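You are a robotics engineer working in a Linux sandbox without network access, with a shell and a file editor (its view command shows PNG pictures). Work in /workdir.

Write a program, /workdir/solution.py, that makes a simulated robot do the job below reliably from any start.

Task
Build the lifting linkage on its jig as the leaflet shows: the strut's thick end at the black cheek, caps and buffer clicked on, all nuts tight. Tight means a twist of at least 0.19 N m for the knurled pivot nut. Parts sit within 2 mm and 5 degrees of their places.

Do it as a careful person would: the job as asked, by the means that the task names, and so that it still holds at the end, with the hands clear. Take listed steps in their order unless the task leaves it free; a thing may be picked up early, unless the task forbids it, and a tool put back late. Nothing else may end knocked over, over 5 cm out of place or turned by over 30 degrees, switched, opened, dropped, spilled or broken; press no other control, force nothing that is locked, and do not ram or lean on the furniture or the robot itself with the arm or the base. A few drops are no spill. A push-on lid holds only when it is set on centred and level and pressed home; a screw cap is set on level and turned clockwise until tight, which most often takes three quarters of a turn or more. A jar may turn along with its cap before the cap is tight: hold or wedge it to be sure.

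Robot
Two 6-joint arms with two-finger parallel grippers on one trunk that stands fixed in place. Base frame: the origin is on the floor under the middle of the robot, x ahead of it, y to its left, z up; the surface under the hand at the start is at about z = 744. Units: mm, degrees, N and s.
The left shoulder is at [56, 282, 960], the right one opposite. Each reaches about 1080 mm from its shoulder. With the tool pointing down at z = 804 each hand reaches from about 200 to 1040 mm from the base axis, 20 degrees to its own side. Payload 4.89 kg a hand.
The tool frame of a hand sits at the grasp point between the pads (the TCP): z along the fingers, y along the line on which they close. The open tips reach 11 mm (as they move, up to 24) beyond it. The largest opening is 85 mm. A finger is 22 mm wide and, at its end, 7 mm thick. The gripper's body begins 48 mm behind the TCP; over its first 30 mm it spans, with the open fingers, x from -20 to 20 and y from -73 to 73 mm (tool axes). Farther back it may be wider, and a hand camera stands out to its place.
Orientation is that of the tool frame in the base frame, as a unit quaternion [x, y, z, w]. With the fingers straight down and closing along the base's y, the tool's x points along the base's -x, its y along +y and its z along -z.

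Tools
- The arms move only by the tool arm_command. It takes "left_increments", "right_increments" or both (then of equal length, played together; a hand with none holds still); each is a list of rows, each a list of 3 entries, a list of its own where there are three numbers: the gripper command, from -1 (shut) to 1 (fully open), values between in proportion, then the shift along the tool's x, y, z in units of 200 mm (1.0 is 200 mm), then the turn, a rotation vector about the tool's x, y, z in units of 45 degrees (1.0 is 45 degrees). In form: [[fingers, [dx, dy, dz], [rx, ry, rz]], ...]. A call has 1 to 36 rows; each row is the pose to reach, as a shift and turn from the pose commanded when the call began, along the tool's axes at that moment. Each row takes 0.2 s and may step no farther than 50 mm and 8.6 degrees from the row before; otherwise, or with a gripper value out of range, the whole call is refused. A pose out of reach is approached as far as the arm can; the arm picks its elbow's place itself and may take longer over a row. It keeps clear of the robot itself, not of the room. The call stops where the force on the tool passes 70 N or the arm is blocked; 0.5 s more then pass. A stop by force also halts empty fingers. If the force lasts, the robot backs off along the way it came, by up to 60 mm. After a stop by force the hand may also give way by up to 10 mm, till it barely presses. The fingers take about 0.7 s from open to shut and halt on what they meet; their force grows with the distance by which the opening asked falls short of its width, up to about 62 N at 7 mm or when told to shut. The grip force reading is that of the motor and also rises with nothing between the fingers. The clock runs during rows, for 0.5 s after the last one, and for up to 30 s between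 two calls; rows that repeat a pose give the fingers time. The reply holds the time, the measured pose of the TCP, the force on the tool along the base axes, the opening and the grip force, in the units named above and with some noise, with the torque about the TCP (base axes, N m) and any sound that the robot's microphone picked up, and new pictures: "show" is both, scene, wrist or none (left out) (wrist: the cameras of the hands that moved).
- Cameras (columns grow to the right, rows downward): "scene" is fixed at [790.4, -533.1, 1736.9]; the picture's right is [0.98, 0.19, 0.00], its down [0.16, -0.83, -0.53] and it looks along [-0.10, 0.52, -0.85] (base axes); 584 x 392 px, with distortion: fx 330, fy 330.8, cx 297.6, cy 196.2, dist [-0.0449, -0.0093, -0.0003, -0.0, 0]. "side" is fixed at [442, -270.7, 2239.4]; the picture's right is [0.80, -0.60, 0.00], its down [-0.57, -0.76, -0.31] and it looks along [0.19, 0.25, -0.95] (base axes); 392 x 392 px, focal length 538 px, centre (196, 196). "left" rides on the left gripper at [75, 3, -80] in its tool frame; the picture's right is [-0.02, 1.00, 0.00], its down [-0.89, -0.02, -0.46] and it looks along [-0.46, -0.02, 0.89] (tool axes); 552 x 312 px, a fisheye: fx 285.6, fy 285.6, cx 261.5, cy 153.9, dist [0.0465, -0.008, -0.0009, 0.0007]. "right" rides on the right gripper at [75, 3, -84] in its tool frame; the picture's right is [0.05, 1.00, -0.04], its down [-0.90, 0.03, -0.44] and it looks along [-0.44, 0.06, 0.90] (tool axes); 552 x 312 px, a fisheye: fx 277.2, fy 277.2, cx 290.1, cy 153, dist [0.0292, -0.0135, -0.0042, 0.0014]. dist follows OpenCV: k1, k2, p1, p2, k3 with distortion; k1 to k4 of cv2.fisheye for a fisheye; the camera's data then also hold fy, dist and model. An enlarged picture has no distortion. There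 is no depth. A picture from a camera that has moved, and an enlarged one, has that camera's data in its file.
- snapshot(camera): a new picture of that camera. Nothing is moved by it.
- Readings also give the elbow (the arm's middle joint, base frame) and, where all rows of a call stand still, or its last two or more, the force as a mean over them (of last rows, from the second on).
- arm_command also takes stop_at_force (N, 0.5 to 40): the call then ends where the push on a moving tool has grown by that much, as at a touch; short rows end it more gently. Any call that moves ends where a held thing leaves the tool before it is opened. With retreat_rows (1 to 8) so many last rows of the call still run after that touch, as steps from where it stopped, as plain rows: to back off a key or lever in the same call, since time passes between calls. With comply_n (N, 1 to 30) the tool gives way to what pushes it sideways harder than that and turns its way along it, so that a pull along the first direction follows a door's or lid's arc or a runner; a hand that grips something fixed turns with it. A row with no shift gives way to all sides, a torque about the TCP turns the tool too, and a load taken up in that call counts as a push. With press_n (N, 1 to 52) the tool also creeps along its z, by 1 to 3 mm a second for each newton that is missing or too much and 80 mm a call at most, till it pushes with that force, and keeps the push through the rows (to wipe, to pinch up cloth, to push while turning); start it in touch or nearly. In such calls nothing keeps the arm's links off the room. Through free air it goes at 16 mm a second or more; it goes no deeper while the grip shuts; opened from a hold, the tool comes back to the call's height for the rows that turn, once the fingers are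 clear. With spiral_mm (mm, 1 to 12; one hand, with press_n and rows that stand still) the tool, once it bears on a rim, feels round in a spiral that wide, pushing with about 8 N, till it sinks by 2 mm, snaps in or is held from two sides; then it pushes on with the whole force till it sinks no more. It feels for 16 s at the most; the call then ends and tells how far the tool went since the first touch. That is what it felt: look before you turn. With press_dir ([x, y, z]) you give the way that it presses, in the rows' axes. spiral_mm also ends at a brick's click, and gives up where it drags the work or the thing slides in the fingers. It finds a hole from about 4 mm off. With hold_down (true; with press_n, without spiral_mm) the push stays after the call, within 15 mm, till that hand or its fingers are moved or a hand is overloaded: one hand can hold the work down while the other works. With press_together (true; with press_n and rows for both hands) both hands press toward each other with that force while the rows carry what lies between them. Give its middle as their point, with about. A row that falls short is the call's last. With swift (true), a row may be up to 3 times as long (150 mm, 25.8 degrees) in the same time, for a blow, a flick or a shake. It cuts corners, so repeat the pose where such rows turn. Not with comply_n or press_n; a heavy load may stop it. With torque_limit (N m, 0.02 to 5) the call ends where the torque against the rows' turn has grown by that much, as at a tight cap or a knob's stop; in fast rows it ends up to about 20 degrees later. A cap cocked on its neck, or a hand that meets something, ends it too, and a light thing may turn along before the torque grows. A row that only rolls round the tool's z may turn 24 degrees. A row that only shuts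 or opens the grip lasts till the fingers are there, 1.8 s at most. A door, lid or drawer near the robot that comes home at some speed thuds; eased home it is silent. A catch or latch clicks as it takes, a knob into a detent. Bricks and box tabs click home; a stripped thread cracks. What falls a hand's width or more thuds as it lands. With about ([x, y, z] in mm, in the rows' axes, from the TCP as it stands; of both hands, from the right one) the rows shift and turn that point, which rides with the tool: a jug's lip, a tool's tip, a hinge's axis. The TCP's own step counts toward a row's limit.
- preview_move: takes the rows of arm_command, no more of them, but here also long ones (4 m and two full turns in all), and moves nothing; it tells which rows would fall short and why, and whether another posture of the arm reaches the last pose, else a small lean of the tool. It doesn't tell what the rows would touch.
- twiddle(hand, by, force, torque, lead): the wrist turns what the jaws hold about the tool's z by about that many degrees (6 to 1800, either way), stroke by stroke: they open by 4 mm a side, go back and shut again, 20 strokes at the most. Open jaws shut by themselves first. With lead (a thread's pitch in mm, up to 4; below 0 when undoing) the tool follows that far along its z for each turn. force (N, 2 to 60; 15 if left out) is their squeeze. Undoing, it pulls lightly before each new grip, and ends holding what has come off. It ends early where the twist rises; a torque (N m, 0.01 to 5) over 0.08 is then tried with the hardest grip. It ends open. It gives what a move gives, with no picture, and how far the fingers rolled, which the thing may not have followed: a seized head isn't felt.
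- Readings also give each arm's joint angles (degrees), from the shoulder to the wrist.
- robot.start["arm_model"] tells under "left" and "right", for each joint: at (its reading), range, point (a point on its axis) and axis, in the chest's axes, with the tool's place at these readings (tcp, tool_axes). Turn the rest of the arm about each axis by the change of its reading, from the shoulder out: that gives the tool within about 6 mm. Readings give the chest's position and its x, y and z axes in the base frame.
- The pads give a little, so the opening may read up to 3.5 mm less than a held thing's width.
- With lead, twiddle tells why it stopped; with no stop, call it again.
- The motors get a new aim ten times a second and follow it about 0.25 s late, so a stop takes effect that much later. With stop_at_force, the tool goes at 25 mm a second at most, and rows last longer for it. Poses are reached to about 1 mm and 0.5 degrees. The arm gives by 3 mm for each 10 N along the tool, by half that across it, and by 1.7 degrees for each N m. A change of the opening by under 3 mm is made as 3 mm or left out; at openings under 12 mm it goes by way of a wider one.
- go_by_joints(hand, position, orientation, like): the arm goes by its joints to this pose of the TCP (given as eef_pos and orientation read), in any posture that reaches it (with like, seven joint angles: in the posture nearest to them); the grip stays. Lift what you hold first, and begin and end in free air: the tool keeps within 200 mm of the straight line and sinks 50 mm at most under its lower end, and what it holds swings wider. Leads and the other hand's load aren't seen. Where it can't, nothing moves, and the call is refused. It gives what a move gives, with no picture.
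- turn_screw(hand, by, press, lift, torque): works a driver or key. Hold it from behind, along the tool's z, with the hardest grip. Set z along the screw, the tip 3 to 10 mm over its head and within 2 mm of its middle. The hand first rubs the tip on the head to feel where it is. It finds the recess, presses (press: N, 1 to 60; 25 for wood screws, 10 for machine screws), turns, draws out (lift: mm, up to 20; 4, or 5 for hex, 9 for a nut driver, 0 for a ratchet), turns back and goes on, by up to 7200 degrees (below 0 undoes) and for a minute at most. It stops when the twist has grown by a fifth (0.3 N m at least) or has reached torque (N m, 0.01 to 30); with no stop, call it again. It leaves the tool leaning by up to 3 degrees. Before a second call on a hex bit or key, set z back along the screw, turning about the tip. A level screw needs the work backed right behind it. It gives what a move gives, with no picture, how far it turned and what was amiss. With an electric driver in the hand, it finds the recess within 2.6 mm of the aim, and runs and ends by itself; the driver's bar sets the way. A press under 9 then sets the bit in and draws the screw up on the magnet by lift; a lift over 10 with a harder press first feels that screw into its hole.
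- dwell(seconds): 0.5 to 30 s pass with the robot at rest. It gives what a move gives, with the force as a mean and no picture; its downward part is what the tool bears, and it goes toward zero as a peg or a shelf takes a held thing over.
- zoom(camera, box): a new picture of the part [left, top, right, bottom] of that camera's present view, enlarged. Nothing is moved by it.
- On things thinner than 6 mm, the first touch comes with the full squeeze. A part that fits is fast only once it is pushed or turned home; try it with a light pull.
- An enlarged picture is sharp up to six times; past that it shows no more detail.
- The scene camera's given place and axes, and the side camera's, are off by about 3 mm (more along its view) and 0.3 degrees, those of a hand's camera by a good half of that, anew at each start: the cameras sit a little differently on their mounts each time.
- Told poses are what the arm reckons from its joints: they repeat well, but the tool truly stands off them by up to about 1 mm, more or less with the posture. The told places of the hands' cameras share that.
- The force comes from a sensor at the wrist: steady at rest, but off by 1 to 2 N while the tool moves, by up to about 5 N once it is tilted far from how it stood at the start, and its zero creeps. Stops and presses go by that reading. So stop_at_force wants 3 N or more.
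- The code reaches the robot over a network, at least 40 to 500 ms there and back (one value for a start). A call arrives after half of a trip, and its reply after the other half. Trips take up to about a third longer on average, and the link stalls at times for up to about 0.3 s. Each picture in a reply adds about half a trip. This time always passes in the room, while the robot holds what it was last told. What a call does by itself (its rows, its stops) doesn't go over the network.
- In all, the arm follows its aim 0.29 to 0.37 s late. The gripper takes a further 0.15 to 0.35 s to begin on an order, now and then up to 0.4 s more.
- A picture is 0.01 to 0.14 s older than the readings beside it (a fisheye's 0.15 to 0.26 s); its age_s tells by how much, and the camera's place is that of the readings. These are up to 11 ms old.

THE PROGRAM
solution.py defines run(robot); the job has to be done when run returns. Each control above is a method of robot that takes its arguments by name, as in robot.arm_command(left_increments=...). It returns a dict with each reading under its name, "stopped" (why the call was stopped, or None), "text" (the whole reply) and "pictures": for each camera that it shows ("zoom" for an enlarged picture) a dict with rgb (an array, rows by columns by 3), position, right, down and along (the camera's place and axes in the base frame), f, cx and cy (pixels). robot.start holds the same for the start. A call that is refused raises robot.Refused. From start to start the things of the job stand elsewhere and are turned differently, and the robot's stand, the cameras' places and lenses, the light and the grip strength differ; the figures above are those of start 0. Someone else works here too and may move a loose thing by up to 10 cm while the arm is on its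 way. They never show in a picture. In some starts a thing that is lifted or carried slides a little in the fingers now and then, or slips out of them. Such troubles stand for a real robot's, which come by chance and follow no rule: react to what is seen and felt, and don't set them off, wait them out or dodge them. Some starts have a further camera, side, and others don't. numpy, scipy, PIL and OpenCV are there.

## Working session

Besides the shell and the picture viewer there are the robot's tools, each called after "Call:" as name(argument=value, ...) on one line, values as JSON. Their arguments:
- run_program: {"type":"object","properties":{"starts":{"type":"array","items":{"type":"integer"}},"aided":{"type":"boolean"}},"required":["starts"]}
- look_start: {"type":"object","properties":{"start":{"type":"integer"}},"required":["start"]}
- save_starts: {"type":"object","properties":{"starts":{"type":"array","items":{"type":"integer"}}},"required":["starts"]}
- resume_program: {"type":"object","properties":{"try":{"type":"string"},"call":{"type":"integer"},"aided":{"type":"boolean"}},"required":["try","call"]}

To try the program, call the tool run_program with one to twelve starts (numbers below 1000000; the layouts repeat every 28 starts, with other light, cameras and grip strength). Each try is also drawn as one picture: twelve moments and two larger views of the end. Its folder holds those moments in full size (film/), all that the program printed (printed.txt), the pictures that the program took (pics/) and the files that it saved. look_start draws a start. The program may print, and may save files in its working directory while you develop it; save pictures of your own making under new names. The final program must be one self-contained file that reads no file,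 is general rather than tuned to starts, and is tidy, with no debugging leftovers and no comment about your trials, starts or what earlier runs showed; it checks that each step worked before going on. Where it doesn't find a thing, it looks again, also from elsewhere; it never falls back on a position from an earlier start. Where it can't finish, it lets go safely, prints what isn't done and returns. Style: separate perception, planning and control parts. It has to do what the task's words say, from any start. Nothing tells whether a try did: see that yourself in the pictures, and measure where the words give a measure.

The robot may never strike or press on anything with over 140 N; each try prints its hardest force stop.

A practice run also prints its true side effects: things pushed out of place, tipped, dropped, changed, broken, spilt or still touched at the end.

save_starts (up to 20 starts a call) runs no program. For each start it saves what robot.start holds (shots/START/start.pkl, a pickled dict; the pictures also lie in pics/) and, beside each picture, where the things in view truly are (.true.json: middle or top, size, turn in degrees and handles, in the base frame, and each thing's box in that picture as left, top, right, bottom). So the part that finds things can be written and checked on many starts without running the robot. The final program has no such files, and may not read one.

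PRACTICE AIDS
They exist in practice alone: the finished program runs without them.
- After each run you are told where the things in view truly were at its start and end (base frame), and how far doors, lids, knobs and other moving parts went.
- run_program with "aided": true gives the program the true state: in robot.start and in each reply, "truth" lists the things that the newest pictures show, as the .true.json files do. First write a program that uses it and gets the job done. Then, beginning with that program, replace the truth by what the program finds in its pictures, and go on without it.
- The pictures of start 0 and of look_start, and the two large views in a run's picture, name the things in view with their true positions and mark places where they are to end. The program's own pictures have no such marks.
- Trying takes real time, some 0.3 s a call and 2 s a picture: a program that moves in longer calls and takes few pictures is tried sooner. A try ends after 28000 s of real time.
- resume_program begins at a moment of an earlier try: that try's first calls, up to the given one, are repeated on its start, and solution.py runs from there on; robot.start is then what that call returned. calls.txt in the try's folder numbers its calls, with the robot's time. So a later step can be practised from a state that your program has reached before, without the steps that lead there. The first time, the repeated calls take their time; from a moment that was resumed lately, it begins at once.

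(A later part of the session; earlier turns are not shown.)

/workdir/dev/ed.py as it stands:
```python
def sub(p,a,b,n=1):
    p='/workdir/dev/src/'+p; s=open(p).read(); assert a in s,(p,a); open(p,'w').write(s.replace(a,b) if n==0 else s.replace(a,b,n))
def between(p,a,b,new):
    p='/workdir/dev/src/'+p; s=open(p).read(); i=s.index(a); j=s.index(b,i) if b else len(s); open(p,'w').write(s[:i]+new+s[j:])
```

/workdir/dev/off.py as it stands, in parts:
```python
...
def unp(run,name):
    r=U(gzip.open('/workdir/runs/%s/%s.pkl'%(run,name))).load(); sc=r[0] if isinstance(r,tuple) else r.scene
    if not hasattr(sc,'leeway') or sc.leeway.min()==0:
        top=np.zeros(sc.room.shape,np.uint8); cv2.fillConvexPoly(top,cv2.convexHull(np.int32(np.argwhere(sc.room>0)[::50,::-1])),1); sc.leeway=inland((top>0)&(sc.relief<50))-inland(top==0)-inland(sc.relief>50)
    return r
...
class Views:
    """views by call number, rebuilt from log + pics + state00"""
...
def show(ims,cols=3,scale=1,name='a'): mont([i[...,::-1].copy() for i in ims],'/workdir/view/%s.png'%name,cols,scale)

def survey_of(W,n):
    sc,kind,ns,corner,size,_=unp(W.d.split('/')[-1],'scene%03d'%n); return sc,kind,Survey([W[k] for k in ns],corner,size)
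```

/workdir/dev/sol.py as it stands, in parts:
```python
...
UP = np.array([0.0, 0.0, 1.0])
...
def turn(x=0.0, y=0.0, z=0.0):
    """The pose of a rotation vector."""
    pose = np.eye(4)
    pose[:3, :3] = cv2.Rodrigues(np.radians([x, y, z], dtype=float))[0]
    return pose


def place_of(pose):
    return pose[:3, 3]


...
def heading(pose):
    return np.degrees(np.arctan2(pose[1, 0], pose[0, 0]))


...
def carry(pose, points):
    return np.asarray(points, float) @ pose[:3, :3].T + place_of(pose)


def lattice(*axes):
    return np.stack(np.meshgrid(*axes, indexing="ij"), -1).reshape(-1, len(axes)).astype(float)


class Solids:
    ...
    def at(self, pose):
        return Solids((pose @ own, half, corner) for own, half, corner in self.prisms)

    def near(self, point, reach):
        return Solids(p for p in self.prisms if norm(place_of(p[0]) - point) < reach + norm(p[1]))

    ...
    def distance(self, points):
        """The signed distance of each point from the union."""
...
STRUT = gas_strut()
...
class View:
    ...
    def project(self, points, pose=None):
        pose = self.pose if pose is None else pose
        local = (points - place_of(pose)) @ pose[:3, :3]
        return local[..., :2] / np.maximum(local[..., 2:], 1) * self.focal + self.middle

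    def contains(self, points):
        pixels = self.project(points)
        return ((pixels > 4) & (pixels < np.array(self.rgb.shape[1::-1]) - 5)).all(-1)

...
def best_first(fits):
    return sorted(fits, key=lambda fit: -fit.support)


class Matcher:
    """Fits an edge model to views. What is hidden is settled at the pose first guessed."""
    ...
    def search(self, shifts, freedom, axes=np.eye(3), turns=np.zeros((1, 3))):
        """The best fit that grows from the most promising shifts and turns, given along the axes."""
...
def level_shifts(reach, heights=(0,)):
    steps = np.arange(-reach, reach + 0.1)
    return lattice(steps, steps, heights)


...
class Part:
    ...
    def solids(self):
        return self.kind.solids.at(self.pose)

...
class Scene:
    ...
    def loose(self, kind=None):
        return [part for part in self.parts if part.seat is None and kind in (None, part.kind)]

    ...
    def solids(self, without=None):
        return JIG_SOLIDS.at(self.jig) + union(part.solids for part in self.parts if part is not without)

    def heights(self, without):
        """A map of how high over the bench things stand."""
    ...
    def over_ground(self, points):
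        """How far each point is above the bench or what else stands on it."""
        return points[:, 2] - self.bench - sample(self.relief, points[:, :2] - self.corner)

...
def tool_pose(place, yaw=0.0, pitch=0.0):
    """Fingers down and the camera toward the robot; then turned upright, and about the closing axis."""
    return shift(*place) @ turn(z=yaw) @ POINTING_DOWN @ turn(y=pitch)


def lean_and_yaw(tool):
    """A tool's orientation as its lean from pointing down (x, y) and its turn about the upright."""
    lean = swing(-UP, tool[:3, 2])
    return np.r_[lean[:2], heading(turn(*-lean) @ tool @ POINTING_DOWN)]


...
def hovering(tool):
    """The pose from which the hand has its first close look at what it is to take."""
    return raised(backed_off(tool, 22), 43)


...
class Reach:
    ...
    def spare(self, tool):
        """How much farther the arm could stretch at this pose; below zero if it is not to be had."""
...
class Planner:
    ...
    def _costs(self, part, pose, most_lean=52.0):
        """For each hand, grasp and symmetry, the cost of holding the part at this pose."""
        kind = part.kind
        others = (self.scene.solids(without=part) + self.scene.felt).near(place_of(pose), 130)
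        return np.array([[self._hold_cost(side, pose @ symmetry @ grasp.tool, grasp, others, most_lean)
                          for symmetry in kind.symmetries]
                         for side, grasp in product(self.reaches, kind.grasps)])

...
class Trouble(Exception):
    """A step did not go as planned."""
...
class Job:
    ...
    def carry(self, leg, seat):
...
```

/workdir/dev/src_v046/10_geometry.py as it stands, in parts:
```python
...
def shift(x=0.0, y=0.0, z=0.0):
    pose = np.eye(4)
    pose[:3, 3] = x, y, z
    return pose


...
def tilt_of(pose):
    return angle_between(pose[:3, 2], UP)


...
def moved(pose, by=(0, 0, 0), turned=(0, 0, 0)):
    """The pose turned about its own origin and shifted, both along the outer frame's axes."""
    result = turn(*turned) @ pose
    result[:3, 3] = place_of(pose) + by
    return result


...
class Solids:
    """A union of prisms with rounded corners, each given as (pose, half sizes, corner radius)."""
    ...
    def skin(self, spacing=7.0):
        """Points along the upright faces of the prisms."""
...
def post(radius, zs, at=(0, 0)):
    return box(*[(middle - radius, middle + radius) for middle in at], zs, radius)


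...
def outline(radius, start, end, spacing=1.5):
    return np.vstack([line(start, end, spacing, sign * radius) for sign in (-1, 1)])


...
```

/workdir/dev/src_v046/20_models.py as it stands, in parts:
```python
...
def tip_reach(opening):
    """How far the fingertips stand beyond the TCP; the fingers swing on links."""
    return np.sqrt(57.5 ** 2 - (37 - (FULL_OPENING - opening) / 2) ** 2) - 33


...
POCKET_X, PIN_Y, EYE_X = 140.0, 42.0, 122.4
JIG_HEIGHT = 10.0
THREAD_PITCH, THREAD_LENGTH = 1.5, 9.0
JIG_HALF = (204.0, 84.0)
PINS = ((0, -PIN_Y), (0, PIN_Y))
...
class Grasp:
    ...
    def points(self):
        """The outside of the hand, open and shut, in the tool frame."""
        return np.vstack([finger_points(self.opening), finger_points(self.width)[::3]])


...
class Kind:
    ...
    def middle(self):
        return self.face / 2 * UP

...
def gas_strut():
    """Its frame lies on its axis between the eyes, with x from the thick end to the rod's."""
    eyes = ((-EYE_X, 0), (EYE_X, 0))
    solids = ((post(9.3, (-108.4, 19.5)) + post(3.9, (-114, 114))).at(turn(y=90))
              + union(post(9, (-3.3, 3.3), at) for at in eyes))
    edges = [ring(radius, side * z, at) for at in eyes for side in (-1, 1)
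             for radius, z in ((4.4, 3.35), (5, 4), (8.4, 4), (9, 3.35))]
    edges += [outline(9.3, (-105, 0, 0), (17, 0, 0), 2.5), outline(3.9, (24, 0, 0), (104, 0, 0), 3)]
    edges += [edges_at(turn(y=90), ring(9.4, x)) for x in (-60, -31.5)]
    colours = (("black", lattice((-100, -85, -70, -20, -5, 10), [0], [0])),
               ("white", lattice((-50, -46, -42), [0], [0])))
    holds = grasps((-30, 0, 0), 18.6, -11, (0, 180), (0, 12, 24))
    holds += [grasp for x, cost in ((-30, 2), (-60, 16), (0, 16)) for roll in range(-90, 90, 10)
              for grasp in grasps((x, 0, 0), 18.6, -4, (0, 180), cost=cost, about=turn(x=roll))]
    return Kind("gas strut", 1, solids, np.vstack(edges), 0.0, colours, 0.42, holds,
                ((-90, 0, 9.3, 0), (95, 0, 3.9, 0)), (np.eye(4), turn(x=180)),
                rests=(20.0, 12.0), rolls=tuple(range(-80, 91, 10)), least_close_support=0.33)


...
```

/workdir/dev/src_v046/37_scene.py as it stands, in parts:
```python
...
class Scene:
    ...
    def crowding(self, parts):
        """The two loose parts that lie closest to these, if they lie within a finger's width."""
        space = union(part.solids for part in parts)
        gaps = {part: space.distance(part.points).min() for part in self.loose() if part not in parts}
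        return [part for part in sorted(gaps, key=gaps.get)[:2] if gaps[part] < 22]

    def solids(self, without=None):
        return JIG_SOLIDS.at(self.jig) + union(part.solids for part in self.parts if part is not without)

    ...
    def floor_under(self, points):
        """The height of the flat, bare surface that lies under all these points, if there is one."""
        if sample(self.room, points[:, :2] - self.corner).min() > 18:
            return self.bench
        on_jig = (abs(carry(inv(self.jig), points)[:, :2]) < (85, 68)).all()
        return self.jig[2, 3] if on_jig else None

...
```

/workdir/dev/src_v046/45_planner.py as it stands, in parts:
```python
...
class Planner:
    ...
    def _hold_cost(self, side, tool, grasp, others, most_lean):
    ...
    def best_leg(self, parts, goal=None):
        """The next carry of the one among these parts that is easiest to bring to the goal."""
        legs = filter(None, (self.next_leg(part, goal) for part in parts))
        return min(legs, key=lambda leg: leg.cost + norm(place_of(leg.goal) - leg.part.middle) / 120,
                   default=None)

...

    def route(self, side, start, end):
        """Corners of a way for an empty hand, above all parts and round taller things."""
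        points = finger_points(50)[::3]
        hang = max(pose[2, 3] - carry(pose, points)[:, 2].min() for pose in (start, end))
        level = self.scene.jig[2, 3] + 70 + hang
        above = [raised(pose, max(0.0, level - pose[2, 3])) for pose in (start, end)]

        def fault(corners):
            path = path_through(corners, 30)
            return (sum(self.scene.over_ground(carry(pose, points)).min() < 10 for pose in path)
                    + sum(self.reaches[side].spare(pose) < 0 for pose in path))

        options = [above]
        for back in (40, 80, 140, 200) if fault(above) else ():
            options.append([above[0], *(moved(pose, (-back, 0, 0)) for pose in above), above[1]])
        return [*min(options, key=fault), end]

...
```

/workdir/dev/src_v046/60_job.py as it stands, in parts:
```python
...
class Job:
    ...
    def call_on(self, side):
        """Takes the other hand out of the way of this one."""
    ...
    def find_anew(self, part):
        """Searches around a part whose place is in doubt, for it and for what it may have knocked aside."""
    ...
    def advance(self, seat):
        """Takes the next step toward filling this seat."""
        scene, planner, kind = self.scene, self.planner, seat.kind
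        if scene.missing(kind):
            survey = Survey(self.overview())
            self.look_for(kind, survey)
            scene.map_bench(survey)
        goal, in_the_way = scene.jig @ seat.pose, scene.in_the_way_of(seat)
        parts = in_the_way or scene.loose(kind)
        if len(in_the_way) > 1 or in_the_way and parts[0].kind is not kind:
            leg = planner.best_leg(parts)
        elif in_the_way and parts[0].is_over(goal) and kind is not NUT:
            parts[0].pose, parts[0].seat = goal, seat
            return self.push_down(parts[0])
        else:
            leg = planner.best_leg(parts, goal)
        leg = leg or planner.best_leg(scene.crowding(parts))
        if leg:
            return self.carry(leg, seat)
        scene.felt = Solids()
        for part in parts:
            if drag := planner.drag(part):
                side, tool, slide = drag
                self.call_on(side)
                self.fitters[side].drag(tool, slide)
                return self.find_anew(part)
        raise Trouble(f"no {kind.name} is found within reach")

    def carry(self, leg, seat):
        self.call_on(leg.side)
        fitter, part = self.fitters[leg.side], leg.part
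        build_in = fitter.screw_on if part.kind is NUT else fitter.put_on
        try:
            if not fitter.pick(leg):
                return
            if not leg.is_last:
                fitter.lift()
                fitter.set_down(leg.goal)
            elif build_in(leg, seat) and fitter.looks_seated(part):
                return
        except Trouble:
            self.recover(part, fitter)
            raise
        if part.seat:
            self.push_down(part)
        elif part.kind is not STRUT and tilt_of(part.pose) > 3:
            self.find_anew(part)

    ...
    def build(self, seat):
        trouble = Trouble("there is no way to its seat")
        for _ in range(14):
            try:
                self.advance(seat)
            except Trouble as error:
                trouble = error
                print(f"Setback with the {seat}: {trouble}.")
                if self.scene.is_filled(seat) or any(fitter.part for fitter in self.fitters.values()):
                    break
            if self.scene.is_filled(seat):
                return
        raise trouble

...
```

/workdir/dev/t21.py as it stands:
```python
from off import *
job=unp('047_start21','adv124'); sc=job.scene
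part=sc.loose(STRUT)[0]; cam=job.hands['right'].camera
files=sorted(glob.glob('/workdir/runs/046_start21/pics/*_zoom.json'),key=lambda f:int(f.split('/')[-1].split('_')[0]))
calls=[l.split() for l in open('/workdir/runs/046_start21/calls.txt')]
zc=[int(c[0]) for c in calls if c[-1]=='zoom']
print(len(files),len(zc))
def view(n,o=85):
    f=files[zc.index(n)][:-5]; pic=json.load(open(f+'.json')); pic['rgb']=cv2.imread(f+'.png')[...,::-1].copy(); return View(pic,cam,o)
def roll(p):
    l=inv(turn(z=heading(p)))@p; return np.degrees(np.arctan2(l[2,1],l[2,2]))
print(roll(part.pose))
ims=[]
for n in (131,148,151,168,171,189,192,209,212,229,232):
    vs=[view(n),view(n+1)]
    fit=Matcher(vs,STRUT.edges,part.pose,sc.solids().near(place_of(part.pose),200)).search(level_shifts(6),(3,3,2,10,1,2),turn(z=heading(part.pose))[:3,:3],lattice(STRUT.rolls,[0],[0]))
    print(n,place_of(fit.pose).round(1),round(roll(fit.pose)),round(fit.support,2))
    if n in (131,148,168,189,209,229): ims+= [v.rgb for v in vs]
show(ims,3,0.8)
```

View /workdir/view/a.png

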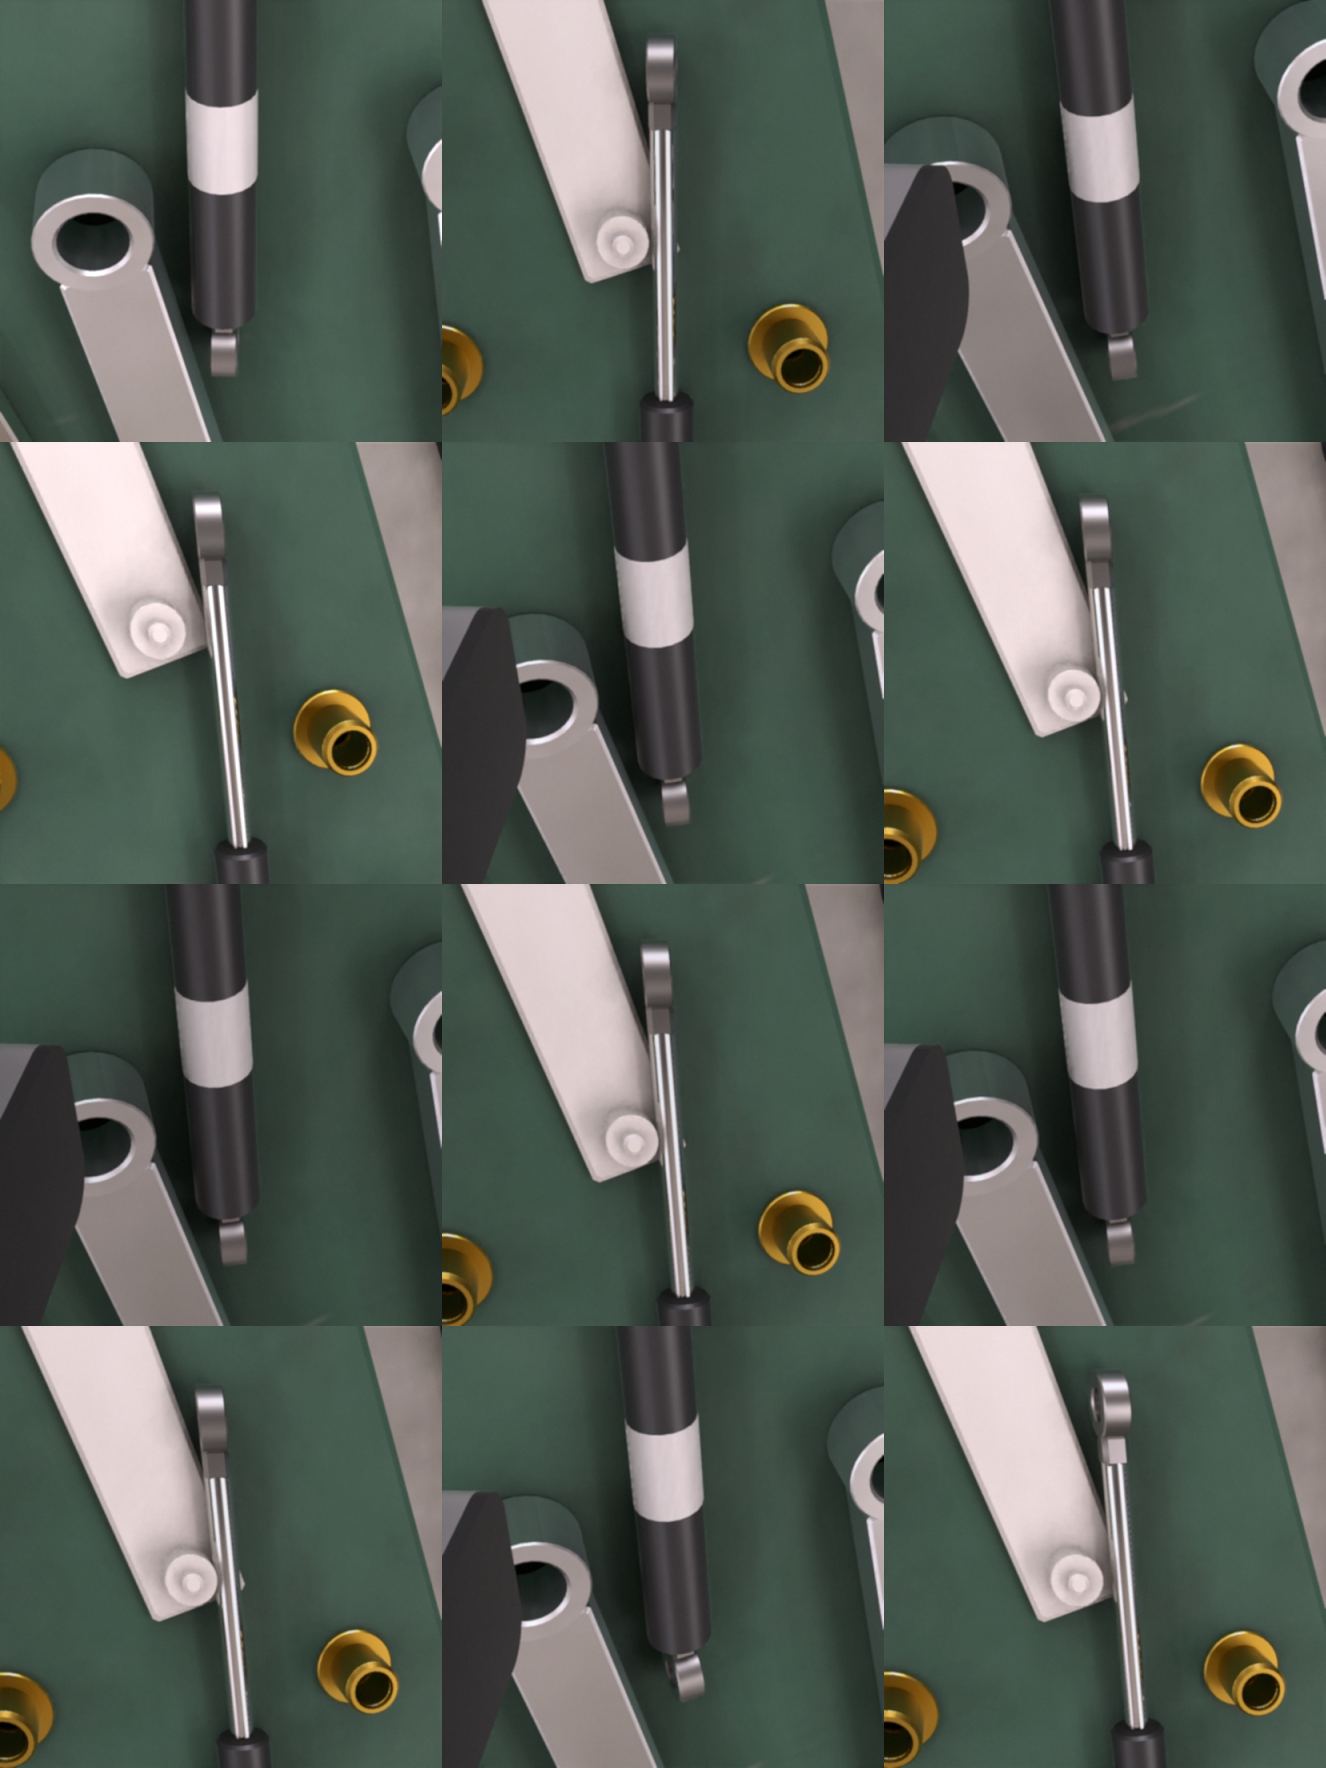

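```bash
cd /workdir/dev && cat src/50_control.py; awk '/^SEAT 2/,0' ../runs/047_start21/log.txt | grep '^  #' | cut -c1-260 | sed -n '8,14p;19,24p'
```

```text
# ======================================================================================
# Control
# ======================================================================================

class Trouble(Exception):
    """A step did not go as planned."""


class Hand:
    """One arm with its gripper and its camera."""

    def __init__(self, robot, side):
        self.robot, self.side = robot, side
        self.sign = 1 if side == "left" else -1
        self.reach = Reach(robot.start, side)
        self.reply = robot.snapshot(camera=side) | robot.start
        self.camera = HandCamera(self.reply["pictures"][side], self.pose)
        self.asked_opening = FULL_OPENING
        self.heard_snap = False         # of a part that clicked on, and has not popped off since

    def _reading(self, name):
        return self.reply[f"{self.side}_{name}"]

    @property
    def pose(self):
        pose = shift(*self._reading("eef_pos"))
        pose[:3, :3] = Rotation.from_quat(self._reading("orientation")).as_matrix()
        return pose

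    @property
    def opening(self):
        return float(self._reading("opening"))

    @property
    def squeeze(self):
        return float(self._reading("gripper_force"))

    def twist_about(self, point):
        """The torque on the tool, in N m, about the upright through this point."""
        lever = (place_of(self.pose) - point) / 1000
        return (self._reading("wrist_torque") + np.cross(lever, self._reading("contact_force")))[2]

    def play(self, poses, origin=None, **options):
        """Plays these poses as rows from the present pose; returns why the call stopped, if it did."""
        fingers = float(np.clip(2 * self.asked_opening / FULL_OPENING - 1, -1, 1))
        steps = [inv(self.pose if origin is None else origin) @ pose for pose in poses]
        rows = [[fingers, (place_of(s) / 200).round(7).tolist(), (turn_of(s) / 45).round(7).tolist()]
                for s in steps]
        try:
            self.reply = self.robot.arm_command(**{f"{self.side}_increments": rows}, **options)
        except self.robot.Refused as refusal:
            raise Trouble(f"the {self.side} arm refused to move ({refusal})") from refusal
        sounds = self.reply["text"].partition("heard:")[2].partition("\n")[0]
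        self.heard_snap = (self.heard_snap or "snap" in sounds) and "pop" not in sounds
        return self.reply["stopped"]

    def move(self, *goals, stride=42.0, rest=0, **options):
        """Goes through the goals by straight lines, so many mm a row, and rests for some rows."""
        path = [self.reach.drawn_in(pose) for pose in path_through((self.pose, *goals), stride)]
        path += path[-1:] * rest
        for rows in np.array_split(path, -(-len(path) // 36)):
            stopped = self.play(rows, **options)
            if stopped:
                return stopped
            if not options and norm(place_of(self.pose) - place_of(rows[-1])) > 6:
                return "fell short"
        return None

    def go(self, *goals, stride=42.0):
        """A move through free air."""
        stopped = self.move(*goals, stride=stride, rest=2)
        if stopped == "fell short" and norm(place_of(self.pose) - place_of(goals[-1])) < 30:
            stopped = self.move(goals[-1], rest=2)
        if stopped:
            raise Trouble(f"the {self.side} arm was stopped ({stopped.partition(';')[0]})")

    def settle(self, goal):
        """Goes to a pose nearby, as exactly as the arm can."""
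        for _ in range(3):
            self.go(goal, stride=15)
            if norm((place_of(self.pose) - place_of(goal))[:2]) < 0.35:
                break

    def feel(self, goal, force):
        """Goes slowly toward the goal; tells whether it met something."""
        return bool(self.move(goal, stride=4, stop_at_force=force))

    def press(self, force, rows=4, **options):
        """Bears straight down with this force."""
        self.play([self.pose] * rows, press_n=force, press_dir=(-self.pose[2, :3]).tolist(), **options)

    def push_home(self, force, height, till_snap=False):
        """Presses till the tool is down at this height or sinks no more, and eases off again."""
        for _ in range(4):
            before = self.pose[2, 3]
            self.press(force, 6 + int(min(max(before - height, 0), 20) / 2))
            if self.pose[2, 3] < height + 0.5 or self.pose[2, 3] > before - 0.3:
                break
        for _ in range(3):
            if till_snap and not self.heard_snap:
                self.straighten_push()
        self.press(2)

    def straighten_push(self):
        """Gives way to the side force that comes with a push, and bears down a little harder."""
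        aside = np.multiply(self._reading("contact_force"), (0.2, 0.2, 0))
        self.play([moved(self.pose, aside - 2 * UP)] * 3)

    def set_fingers(self, opening):
        self.asked_opening = opening
        self.play([self.pose] * 2)

    def look(self, points):
        """An enlarged picture of these points of the base frame."""
        area = self.camera.box_around(carry(inv(self.pose), points))
        picture = self.robot.zoom(camera=self.side, box=area)["pictures"]["zoom"]
        return View(picture, self.camera, self.opening)

    def look_ahead(self):
        """A picture of all that lies before the camera."""
        rays = [(-62, 0, 100), (62, 0, 100), (0, -70, 100), (0, 70, 100)]
        return self.look(carry(self.pose @ self.camera.mount, rays))

    def look_over(self, points):
        """Pictures of those of the points that are in view; a long thing is taken in halves."""
        local = carry(inv(self.pose @ self.camera.mount), points)
        points = points[(abs(local[:, :2]) < local[:, 2:] * (0.7, 0.62)).all(1)]
        if len(points) < 4:
            return []
        along = carry(inv(self.pose), points)[:, 0]
        if np.ptp(along) < 190:
            return [self.look(points)]
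        return [self.look(points[abs(along - end) < 110]) for end in (along.min(), along.max())]
  #118 arm r rows 5  t 273.0 r2 p [595.9, -304.4, 795.5] F [0.0, 0.6, -2.7] M [-0.05, 0.02, -0.05] o 18.7 73.8 
  #120 arm r rows 15  t 277.4 r4 p [641.2, -75.7, 809.8] F [0.3, 0.3, -2.6] M [-0.03, 0.06, 0.06] o 18.7 73.6 
  #122 arm r rows 11 {'stop_at_force': 5.0} t 281.0 r3 p [642.6, -75.7, 767.5] F [0.6, 0.4, -1.9] M [0.02, 0.08, 0.07] o 18.7 73.8 
  #123 arm r rows 2  t 282.7 r1 p [642.5, -75.7, 766.6] F [0.4, 0.6, -0.2] M [-0.07, 0.1, 0.07] o 25.5 0.1 
  #124 arm r rows 5  t 284.6 r1 p [648.0, -78.5, 801.6] F [0.7, 0.7, -0.9] M [-0.09, 0.13, 0.05] o 25.5 0.0 
  #125 arm r rows 9  t 298.2 r6 p [593.0, -152.4, 938.1] F [0.1, 0.7, -0.3] M [-0.07, 0.05, -0.06] o 85.3 0.0 
  #128 arm r rows 8  t 302.4 r2 p [632.6, -70.5, 831.6] F [0.0, 0.2, 0.4] M [0.0, 0.04, -0.03] o 25.2 0.0 
  #137 arm r rows 7  t 314.4 r2 p [641.8, -77.2, 806.3] F [0.3, 0.4, -2.7] M [-0.04, 0.09, 0.04] o 18.7 73.5 
  #139 arm r rows 11 {'stop_at_force': 5.0} t 318.0 r3 p [641.6, -76.4, 767.0] F [0.3, 0.5, -1.1] M [0.04, 0.0, 0.06] o 18.7 73.6 
  #140 arm r rows 2  t 319.5 r1 p [641.6, -76.5, 766.2] F [0.6, 0.3, -0.1] M [-0.04, 0.1, 0.06] o 25.5 0.0 
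  #141 arm r rows 5  t 321.4 r1 p [646.8, -79.0, 801.2] F [0.5, 0.2, -0.7] M [0.0, 0.11, 0.03] o 25.5 0.1 
  #142 arm r rows 9  t 335.0 r7 p [594.0, -152.1, 938.0] F [0.5, 0.6, 0.1] M [-0.05, 0.11, -0.06] o 85.3 0.1 
  #145 arm r rows 8  t 339.2 r2 p [629.3, -69.2, 831.1] F [0.2, 0.4, 0.4] M [-0.02, 0.06, -0.05] o 26.0 0.1 
```

```bash
cd /workdir/dev && cat > t21b.py <<'EOF'
from off import *
job=unp('047_start21','adv106'); sc=job.scene; pl=job.planner
part=sc.loose(STRUT)[0]; goal=sc.jig@job.todo[0].pose
for name,pose in (('here',part.pose),('goal',goal)):
    c=pl._costs(part,pose); H=list(product(pl.reaches,STRUT.grasps))
    others=sc.solids(without=part).near(place_of(pose),130)
    print(name)
    for (side,g),row in zip(H,c):
        if side!='right' or g.cost!=2: continue
        for sym,x in zip(STRUT.symmetries,row):
            t=pose@sym@g.tool; ly=lean_and_yaw(t)
            if t[2,2]<-0.6 and abs(ly[2])<90: 
                p=carry(t,g.points)
                print(ly.round(),'%.1f'%x,'spare %.0f gap %.1f ground %.1f'%(pl.reaches[side].spare(hovering(t)),others.distance(np.vstack([p,p+5*UP,p+14*UP])).min(),sc.over_ground(p).min()))
W=Views('047_start22')
sc,kind,sv=survey_of(W,321)
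ims=[]
for v in sv.views:
    p=np.array([636,-491,745.])
    if v.contains(p):
        u,w=v.project(p).astype(int); im=np.pad(v.rgb,((60,60),(60,60),(0,0)))[w:w+120,u:u+120]; ims.append(cv2.resize(im,None,fx=3,fy=3,interpolation=cv2.INTER_CUBIC)); print(place_of(v.pose))
show(ims,4)
EOF
python3 t21b.py
```

```text
here
[ 9. 19. 62.] inf spare 275 gap 29.4 ground -2.0
[ 5. 10. 62.] 3.5 spare 318 gap 40.2 ground 1.2
[-0.  1. 62.] 1.7 spare 361 gap 45.2 ground 3.1
[-5. -8. 62.] 3.1 spare 402 gap 47.7 ground 0.4
[ -9. -16.  62.] inf spare 439 gap 49.7 ground -3.0
[-14. -25.  62.] inf spare 470 gap 51.2 ground -6.1
[-19. -34.  62.] inf spare 492 gap 53.4 ground -8.7
[-24. -43.  62.] inf spare 500 gap 56.2 ground -10.9
[24. 45. 62.] inf spare 154 gap 1.6 ground -11.2
[19. 36. 62.] inf spare 192 gap 10.2 ground -9.2
[14. 28. 62.] inf spare 233 gap 19.0 ground -4.6
goal
[ 5. 50. 84.] inf spare -147 gap 0.7 ground 10.7
[ 4. 40. 84.] inf spare -106 gap 2.8 ground 12.8
[ 3. 30. 84.] inf spare -62 gap 5.4 ground 15.4
[ 2. 20. 84.] inf spare -16 gap 8.4 ground 18.4
[ 1. 10. 84.] 5.4 spare 32 gap 11.8 ground 21.8
[ 0. -0. 84.] 2.9 spare 78 gap 15.0 ground 25.0
[ -1. -10.  84.] 4.5 spare 123 gap 11.8 ground 21.8
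[ -2. -20.  84.] 7.2 spare 164 gap 8.4 ground 18.4
[ -3. -30.  84.] 11.1 spare 200 gap 5.4 ground 15.4
[ -4. -40.  84.] 16.2 spare 227 gap 2.8 ground 12.8
[ -5. -50.  84.] 22.5 spare 242 gap 0.7 ground 10.7
[ 539.94 -549.78 1220.26]
[ 540.34 -330.08 1220.47]
[ 708.82 -329.68 1220.43]
[ 710.82 -550.08 1220.53]
```

View /workdir/view/a.png

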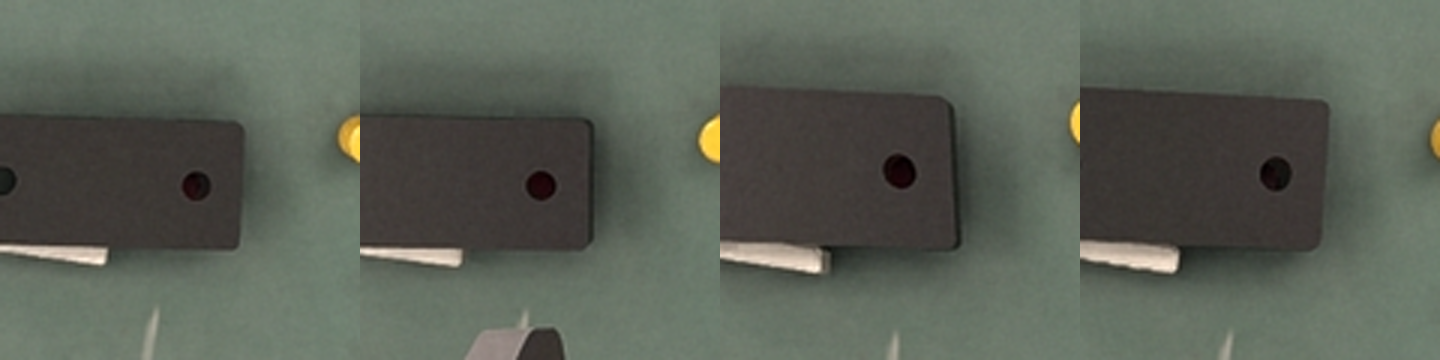

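```bash
cd /workdir/dev && cat > t21c.py <<'EOF'
exec(open('t21.py').read().split('ims=[]')[0])
for n in zc:
    if n<100: continue
    v=view(n); print(n,place_of(v.tool).round(1),lean_and_yaw(v.tool).round(1),end=' ')
    if n+1 in zc and v.tool[2,3]>900:
        vs=[view(n),view(n+1)]; base=part.pose if n>125 else unp('047_start21','adv102').scene.loose(STRUT)[0].pose
        fits=[]
        for r in range(0,180,30):
            g=base@turn(x=r); fits.append(Matcher(vs,STRUT.edges,g,STRUT.solids.at(g)).search(1.5*level_shifts(10),(3,3,2,10,1,2),turn(z=heading(g))[:3,:3],lattice((-10,0,10),[0],[0])))
        fit=best_first(fits)[0]; print('   STRUT',place_of(fit.pose).round(1),round(roll(fit.pose))%180,round(fit.support,2),end='')
    elif v.tool[2,3]<815: print('   axis',carry(v.tool,(0,0,20.4)).round(1),end='')
    print()
EOF
python3 t21c.py | head -75
```

```text
109 109
50.0
103 [ 753.7 -239.1  817.2] [ -5.2 -26.1  -6.1] 
104 [ 753.7 -239.1  817.1] [ -5.2 -26.1  -6.1] 
107 [ 555.9 -387.3  938.8] [-0.3  0.4 62.2]    STRUT [ 584.4 -333.1  751.9] 70 0.52
108 [ 555.9 -387.4  938.9] [-0.3  0.4 62.2] 
110 [ 562.5 -389.4  942.2] [ 9.1 18.7 61.6]    STRUT [ 584.2 -332.9  752. ] 69 0.48
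111 [ 562.5 -389.4  942.2] [ 9.1 18.7 61.6] 
113 [ 611.4 -312.4  833.8] [ 8.  19.4 61.5] 
114 [ 611.4 -312.5  833.8] [ 8.  19.4 61.5] 
116 [ 611.6 -313.3  792.1] [ 7.5 18.9 61.5]    axis [ 605.  -310.6  773. ]
119 [ 604.2 -310.6  773. ] [ 6.9 18.9 61.9]    axis [ 597.6 -308.2  753.9]
121 [ 604.3 -310.7  797.9] [ 6.9 18.9 61.9]    axis [ 597.7 -308.3  778.7]
123 [633.  -71.2 810.2] [ -9.4 -17.5  61.8]    axis [639.1 -74.5 791.1]
128 [ 603.2 -156.6  937.3] [ 9.6 17.8 62. ]    STRUT [ 629.2 -102.1  748.2] 84 0.44
129 [ 603.2 -156.6  937.2] [ 9.6 17.8 62. ] 
131 [ 602.1 -155.   938.6] [ 2.9  6.3 61.1]    STRUT [ 629.4 -101.9  747.8] 85 0.48
132 [ 602.1 -154.9  938.6] [ 2.9  6.3 61.1] 
134 [646.  -75.9 832.3] [ 1.7  4.7 61.5] 
136 [645.7 -78.3 791.7] [ 1.2  4.2 61.5]    axis [644.2 -77.9 771.3]
139 [644.7 -77.8 771.6] [ 0.2  4.1 61.4]    axis [643.3 -77.7 751.3]
141 [644.1 -77.9 796.6] [ 0.1  4.1 61.4]    axis [642.6 -77.9 776.2]
143 [637.  -50.1 813.1] [-10.  -17.3  61.5]    axis [643.1 -53.6 793.9]
148 [ 606.  -137.   937.6] [ 9.8 17.8 61.2]    STRUT [630.6 -86.6 748.3] 82 0.39
149 [ 606.  -137.   937.5] [ 9.8 17.7 61.2] 
151 [ 606.4 -136.   940.5] [ 2.6  5.7 61.7]    STRUT [630.8 -86.9 748.8] 88 0.39
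152 [ 606.4 -136.   940.4] [ 2.6  5.7 61.7] 
154 [650.7 -56.6 833.8] [ 0.9  4.2 61.7] 
156 [648.4 -58.  793.2] [-0.   3.8 61.7]    axis [647.1 -58.  772.8]
159 [648.9 -57.  772.2] [-0.1  4.2 61.7]    axis [647.4 -57.1 751.8]
161 [648.4 -57.  796.5] [-0.1  4.3 61.7]    axis [646.9 -57.  776.1]
163 [632.9 -70.3 811.6] [ -9.7 -17.6  61.8]    axis [639.  -73.6 792.4]
168 [ 602.8 -156.5  937.7] [ 9.5 17.9 61.6]    STRUT [630.7 -99.9 746.6] 82 0.46
169 [ 602.8 -156.4  937.7] [ 9.5 17.9 61.6] 
171 [ 604.3 -153.5  938.1] [ 3.   6.4 61.7]    STRUT [ 630.7 -100.8  747.8] 85 0.48
172 [ 604.3 -153.5  938.1] [ 3.   6.4 61.7] 
174 [647.5 -76.  832.8] [ 1.3  3.9 61.7] 
175 [647.6 -76.1 832.8] [ 1.2  3.9 61.7] 
177 [646.8 -76.8 793.7] [ 0.3  4.2 62. ]    axis [645.3 -76.7 773.3]
180 [645.1 -76.6 771.2] [-0.1  4.1 62. ]    axis [643.6 -76.6 750.8]
182 [644.8 -76.6 795.5] [-0.1  4.1 62. ]    axis [643.3 -76.7 775.1]
184 [633.5 -69.7 811.2] [ -9.6 -17.4  62. ]    axis [639.6 -73.1 792. ]
189 [ 603.3 -157.3  937.5] [ 9.3 17.9 62.1]    STRUT [630.8 -99.6 746.7] 82 0.45
190 [ 603.3 -157.3  937.5] [ 9.3 17.9 62.1] 
192 [ 604.9 -154.   938.4] [ 3.2  6.4 61.7]    STRUT [ 630.7 -100.6  747.8] 85 0.48
193 [ 604.9 -154.   938.4] [ 3.2  6.4 61.7] 
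195 [647.1 -74.9 833.2] [ 1.3  4.4 62. ] 
197 [646.9 -77.9 792.6] [ 0.8  4.3 62. ]    axis [645.4 -77.6 772.3]
200 [644.9 -76.6 771.3] [-0.3  4.6 61.9]    axis [643.2 -76.7 751. ]
202 [644.5 -76.7 796.5] [-0.3  4.6 61.9]    axis [642.9 -76.8 776.1]
204 [632.8 -70.4 810.8] [ -9.6 -17.2  62.6]    axis [638.8 -73.7 791.6]
209 [ 602.7 -157.   937.6] [ 9.3 17.7 62. ]    STRUT [630.7 -99.9 748.5] 85 0.47
210 [ 602.7 -157.   937.5] [ 9.3 17.7 62. ] 
212 [ 608.2 -155.6  938.9] [ 7.  14.7 62.4]    STRUT [630.7 -99.3 747.6] 76 0.32
213 [ 608.2 -155.6  938.9] [ 7.  14.7 62.4] 
215 [655.4 -77.8 831.8] [ 7.  14.7 62.4] 
217 [654.4 -78.8 789.2] [ 7.  14.7 62.4]    axis [649.2 -76.4 769.6]
220 [649.3 -75.6 767.4] [ 6.4 14.2 62.8]    axis [644.3 -73.4 747.7]
222 [649.1 -75.4 792.6] [ 6.4 14.2 62.9]    axis [644.1 -73.1 773. ]
224 [635.6 -72.3 810.3] [-4.7 -8.4 62.5]    axis [638.6 -74.  790.1]
229 [ 602.9 -156.6  938.4] [ 9.2 17.8 62.3]    STRUT [625.5 -99.6 746.5] 98 0.29
230 [ 602.9 -156.6  938.4] [ 9.2 17.8 62.3] 
232 [ 601.9 -156.   937.9] [ 6.  11.4 62.4]    STRUT [ 626.1 -101.   747.6] 94 0.4
233 [ 601.9 -156.   937.9] [ 6.  11.4 62.4] 
235 [648.5 -78.4 830.8] [ 5.5 11.3 62.3] 
237 [647.5 -78.6 788.4] [ 5.4 11.5 62.8]    axis [643.4 -76.7 768.5]
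240 [643.  -77.  768.3] [ 5.3 11.8 62.4]    axis [638.8 -75.1 748.5]
245 [ 535.2 -170.6 1038.5] [ 0.  11.9  0.1] 
247 [ 534.8  -31.5 1038.3] [-0.1 12.   0.1] 
249 [ 645.2 -101.6 1039.5] [ 0.  12.  -0.4] 
251 [605.2  -7.5 949.9] [ -0.4  -0.  -79.9] 
253 [522.4 -79.9 950.3] [0.3 0.1 0.3] 
255 [ 579.9 -175.9  950.5] [ 0.2  0.4 79.7] 
```

```bash
cd /workdir/dev && cat ed.py && grep -n "def tilt_of" -A4 src/10_geometry.py && grep -n "def heading" -A4 src/10_geometry.py && sed -n 1,40p src/10_geometry.py && cat > e1.py <<'EOF'
from ed import *
sub('20_models.py','''JIG_HEIGHT = 10.0
''','''JIG_HEIGHT = 10.0
BARREL_RADIUS = 9.3
''')
sub('20_models.py','post(9.3, (-108.4','post(BARREL_RADIUS, (-108.4')
sub('20_models.py','outline(9.3, (-105','outline(BARREL_RADIUS, (-105')
sub('20_models.py','((-90, 0, 9.3, 0)','((-90, 0, BARREL_RADIUS, 0)')
sub('37_scene.py','''    def solids(self, without=None):
        return JIG''','''    def lying_high(self):
        """The loose parts that do not lie flat on the bench, so that something may be hidden under them."""
        return [part for part in self.loose()
                if part.points[:, 2].max() > self.bench + np.ptp(part.kind.skin[:, 2]) + 4]

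    def solids(self, without=None):
        return JIG''')
sub('45_planner.py','''    def route(self, side, start, end):''','''    def roll(self, strut):
        """A hand, its pose on the strut's barrel, and a shift that rolls the eyes more nearly level."""
        scene, touch = self.scene, Grasp(np.eye(4), 0, 0.0)
        level = shift(*strut.middle) @ turn(z=heading(strut.pose))
        others = scene.solids(without=strut).near(strut.middle, 200)
        above = carry(level, (-45, 0, BARREL_RADIUS + tip_reach(0)))

        def slant(angle):
            return 90 - abs(90 - tilt_of(strut.pose @ turn(x=angle)))

        angles = [angle for angle in range(-110, 111, 5) if slant(angle) < slant(0) - 12]
        for angle in sorted(angles, key=lambda angle: slant(angle) + abs(angle) / 20):
            way = -BARREL_RADIUS * np.radians(angle) * level[:3, 1]
            floor = scene.floor_under(carry(level, STRUT.footing) + way)
            if (floor is None or strut.middle[2] > floor + BARREL_RADIUS + 2.5
                    or others.distance(strut.points + way + 4 * UP).min() < 2):
                continue
            tools = [tool_pose(above - way / 2, heading(level) + yaw) for yaw in (-90, 90)]
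            cost, side, tool = min(((self._hold_cost(side, tool, touch, others, 90)
                                     + self._hold_cost(side, moved(tool, 2 * way), touch, others, 90), side, tool)
                                    for side, tool in product(self.reaches, tools)), key=itemgetter(0))
            if np.isfinite(cost):
                return side, tool, 2 * way
        return None

    def route(self, side, start, end):''')
between('60_job.py','''        leg = leg or planner.best_leg(scene.crowding(parts))''','''    def carry(self, leg, seat):''','''            if kind is STRUT and parts and not (leg and leg.is_last) and (roll := planner.roll(parts[0])):
                return self.drag(parts[0], *roll)
        leg = leg or planner.best_leg(scene.crowding(parts) if parts else scene.lying_high())
        if leg:
            return self.carry(leg, seat)
        scene.felt = Solids()
        for part in parts:
            if drag := planner.drag(part):
                return self.drag(part, *drag)
        raise Trouble(f"no {kind.name} is found within reach")

    def drag(self, part, side, tool, slide):
        self.call_on(side)
        self.fitters[side].drag(tool, slide)
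        self.find_anew(part)

''')
sub('60_job.py','elif part.kind is not STRUT and tilt_of(part.pose) > 3:','elif tilt_of(part.pose) > 3:')
sub('60_job.py','range(14)','range(20)')
EOF
python3 e1.py && sed -n '/def advance/,/def push_down/p' src/60_job.py && cd .. && python3 dev/build.py dbg && cd dev && cat > t21d.py <<'EOF'
from off import *
job=unp('047_start21','adv124'); sc=job.scene; pl=job.planner
part=sc.loose(STRUT)[0]; p0=part.pose
for r in range(0,180,15):
    part.pose=p0@turn(x=r-50); t=time.time(); x=pl.roll(part)
    print(r,x and (x[0],place_of(x[1]).round(),lean_and_yaw(x[1]).round(),x[2].round(1)),round(time.time()-t,2))
EOF
python3 t21d.py
```

```text
def sub(p,a,b,n=1):
    p='/workdir/dev/src/'+p; s=open(p).read(); assert a in s,(p,a); open(p,'w').write(s.replace(a,b) if n==0 else s.replace(a,b,n))
def between(p,a,b,new):
    p='/workdir/dev/src/'+p; s=open(p).read(); i=s.index(a); j=s.index(b,i) if b else len(s); open(p,'w').write(s[:i]+new+s[j:])
58:def tilt_of(pose):
59-    return angle_between(pose[:3, 2], UP)
60-
61-
62-def swing(a, b):
50:def heading(pose):
51-    return np.degrees(np.arctan2(pose[1, 0], pose[0, 0]))
52-
53-
54-def angle_between(a, b):
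"""Builds the lifting linkage on its jig, in the order that the leaflet shows.

Perception fits edge models of the parts to pictures from the hands' cameras.
Planning picks a hand, a grasp and, where needed, a place to set a part down in between.
Control moves the hands and does the guarded contacts. The job ties these together.
Units are mm, degrees and N; a pose is a 4 x 4 matrix.
"""
from contextlib import suppress
from dataclasses import dataclass
from functools import cached_property
from itertools import cycle, product
from operator import itemgetter

import cv2
import numpy as np
from numpy.linalg import inv, norm
from scipy import ndimage
from scipy.optimize import least_squares
from scipy.sparse.csgraph import dijkstra
from scipy.spatial.transform import Rotation

# ======================================================================================
# Geometry
# ======================================================================================

UP = np.array([0.0, 0.0, 1.0])


def shift(x=0.0, y=0.0, z=0.0):
    pose = np.eye(4)
    pose[:3, 3] = x, y, z
    return pose


def turn(x=0.0, y=0.0, z=0.0):
    """The pose of a rotation vector."""
    pose = np.eye(4)
    pose[:3, :3] = cv2.Rodrigues(np.radians([x, y, z], dtype=float))[0]
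    return pose

    def advance(self, seat):
        """Takes the next step toward filling this seat."""
        scene, planner, kind = self.scene, self.planner, seat.kind
        if scene.missing(kind):
            survey = Survey(self.overview())
            self.look_for(kind, survey)
            scene.map_bench(survey)
        goal, in_the_way = scene.jig @ seat.pose, scene.in_the_way_of(seat)
        parts = in_the_way or scene.loose(kind)
        if len(in_the_way) > 1 or in_the_way and parts[0].kind is not kind:
            leg = planner.best_leg(parts)
        elif in_the_way and parts[0].is_over(goal) and kind is not NUT:
            parts[0].pose, parts[0].seat = goal, seat
            return self.push_down(parts[0])
        else:
            leg = planner.best_leg(parts, goal)
            if kind is STRUT and parts and not (leg and leg.is_last) and (roll := planner.roll(parts[0])):
                return self.drag(parts[0], *roll)
        leg = leg or planner.best_leg(scene.crowding(parts) if parts else scene.lying_high())
        if leg:
            return self.carry(leg, seat)
        scene.felt = Solids()
        for part in parts:
            if drag := planner.drag(part):
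                return self.drag(part, *drag)
        raise Trouble(f"no {kind.name} is found within reach")

    def drag(self, part, side, tool, slide):
        self.call_on(side)
        self.fitters[side].drag(tool, slide)
        self.find_anew(part)

    def carry(self, leg, seat):
        self.call_on(leg.side)
        fitter, part = self.fitters[leg.side], leg.part
        build_in = fitter.screw_on if part.kind is NUT else fitter.put_on
        try:
            if not fitter.pick(leg):
                return
            if not leg.is_last:
                fitter.lift()
                fitter.set_down(leg.goal)
            elif build_in(leg, seat) and fitter.looks_seated(part):
                return
        except Trouble:
            self.recover(part, fitter)
            raise
        if part.seat:
            self.push_down(part)
        elif tilt_of(part.pose) > 3:
            self.find_anew(part)

    def push_down(self, part):
0 None 0.0
15 ('right', array([645., -60., 781.]), array([ -0.,  -0., -28.]), array([ 4.3, -2.3,  0. ])) 0.01
30 ('right', array([644., -60., 781.]), array([ -0.,  -0., -28.]), array([ 8.6, -4.6,  0. ])) 0.01
45 ('right', array([644., -60., 781.]), array([ -0.,  -0., -28.]), array([10. , -5.4,  0. ])) 0.01
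60 ('right', array([654., -65., 781.]), array([ -0.,  -0., -28.]), array([-31.5,  16.9,  -0. ])) 0.01
75 ('right', array([654., -65., 781.]), array([ -0.,  -0., -28.]), array([-30. ,  16.1,  -0. ])) 0.01
90 ('right', array([653., -64., 781.]), array([ -0.,  -0., -28.]), array([-25.8,  13.8,  -0. ])) 0.01
105 ('right', array([651., -64., 781.]), array([ -0.,  -0., -28.]), array([-21.5,  11.5,  -0. ])) 0.01
120 ('right', array([650., -63., 781.]), array([ -0.,  -0., -28.]), array([-17.2,   9.2,  -0. ])) 0.01
135 ('right', array([649., -63., 781.]), array([ -0.,  -0., -28.]), array([-12.9,   6.9,  -0. ])) 0.01
150 ('right', array([648., -62., 781.]), array([ -0.,  -0., -28.]), array([-8.6,  4.6, -0. ])) 0.01
165 ('right', array([647., -62., 781.]), array([ -0.,  -0., -28.]), array([-4.3,  2.3, -0. ])) 0.01
```

```bash
cd /workdir/dev && cat > t22.py <<'EOF'
from off import *
best={}
for d in sorted(glob.glob('/workdir/runs/*/state00.pkl')):
    run=d.split('/')[-2]; best[int(run.split('start')[1])%28]=run
ims=[]
for L in sorted(best):
    try: job=unp(best[L],'state00')
    except Exception as e: print(L,best[L],e); continue
    sc=job.scene
    far=min(max(r.spare(tool_pose((*p.middle[:2],sc.bench+90))) for r in job.planner.reaches.values()) for p in sc.parts)
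    print(L,best[L],place_of(sc.jig).round(),round(heading(sc.jig)),len(sc.parts),'least spare',round(far),'min x',round(min(p.middle[0] for p in sc.parts)))
    im=np.dstack([np.uint8(sc.relief>0)*120+np.uint8(sc.relief>20)*100,np.uint8(sc.room>0)*110,np.uint8(sc.heights(None)>sc.relief)*255])
    im=cv2.resize(im,None,fx=.25,fy=.25,interpolation=cv2.INTER_AREA); im=np.ascontiguousarray(im.transpose(1,0,2)[::-1,::-1]); cv2.putText(im,str(L),(3,15),0,.5,(255,255,255)); ims.append(im)
show(ims,4)
json.dump(best,open('layouts.json','w'))
EOF
python3 t22.py; nproc; free -m
```

```text
0 036_start56 [802. 141. 754.] -79 18 least spare -49 min x 509
1 041_start57 [702.  99. 745.] -81 18 least spare 98 min x 431
2 036_start58 [721.  18. 754.] -93 18 least spare 184 min x 468
3 036_start59 [821. -75. 748.] -101 18 least spare 51 min x 547
4 041_start60 [732. -59. 752.] -102 18 least spare 26 min x 444
5 036_start61 [767. -39. 753.] -93 18 least spare 151 min x 518
6 041_start62 [ 843. -127.  756.] -104 18 least spare -102 min x 544
7 041_start63 [861. -76. 755.] -94 18 least spare 29 min x 607
8 041_start64 [ 780. -150.  741.] -103 18 least spare 71 min x 518
9 041_start65 [806. -87. 746.] -92 18 least spare 119 min x 545
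10 041_start66 [795. 206. 757.] -80 18 least spare -19 min x 544
11 042_start67 [799. 100. 753.] -77 18 least spare -69 min x 522
12 042_start68 [718. -88. 749.] -100 18 least spare 81 min x 422
13 042_start69 [ 748. -206.  747.] -102 18 least spare 58 min x 458
14 042_start70 [780. 146. 744.] -79 18 least spare -72 min x 446
15 042_start71 [ 790. -235.  753.] -100 18 least spare 32 min x 486
16 042_start72 [852. -23. 743.] -87 18 least spare 0 min x 603
17 042_start73 [ 743. -117.  756.] -93 18 least spare 81 min x 464
18 031_start46 [ 851. -226.  754.] -100 18 least spare -2 min x 549
19 036_start47 [734. -77. 751.] -93 18 least spare 119 min x 469
21 047_start21 [ 825. -117.  749.] -101 18 least spare -37 min x 575
22 047_start22 [ 703. -183.  750.] -99 17 least spare 134 min x 439
2
               total        used        free      shared  buff/cache   available
Mem:            3984         399        3269          13         595        3585
Swap:              0           0           0
```

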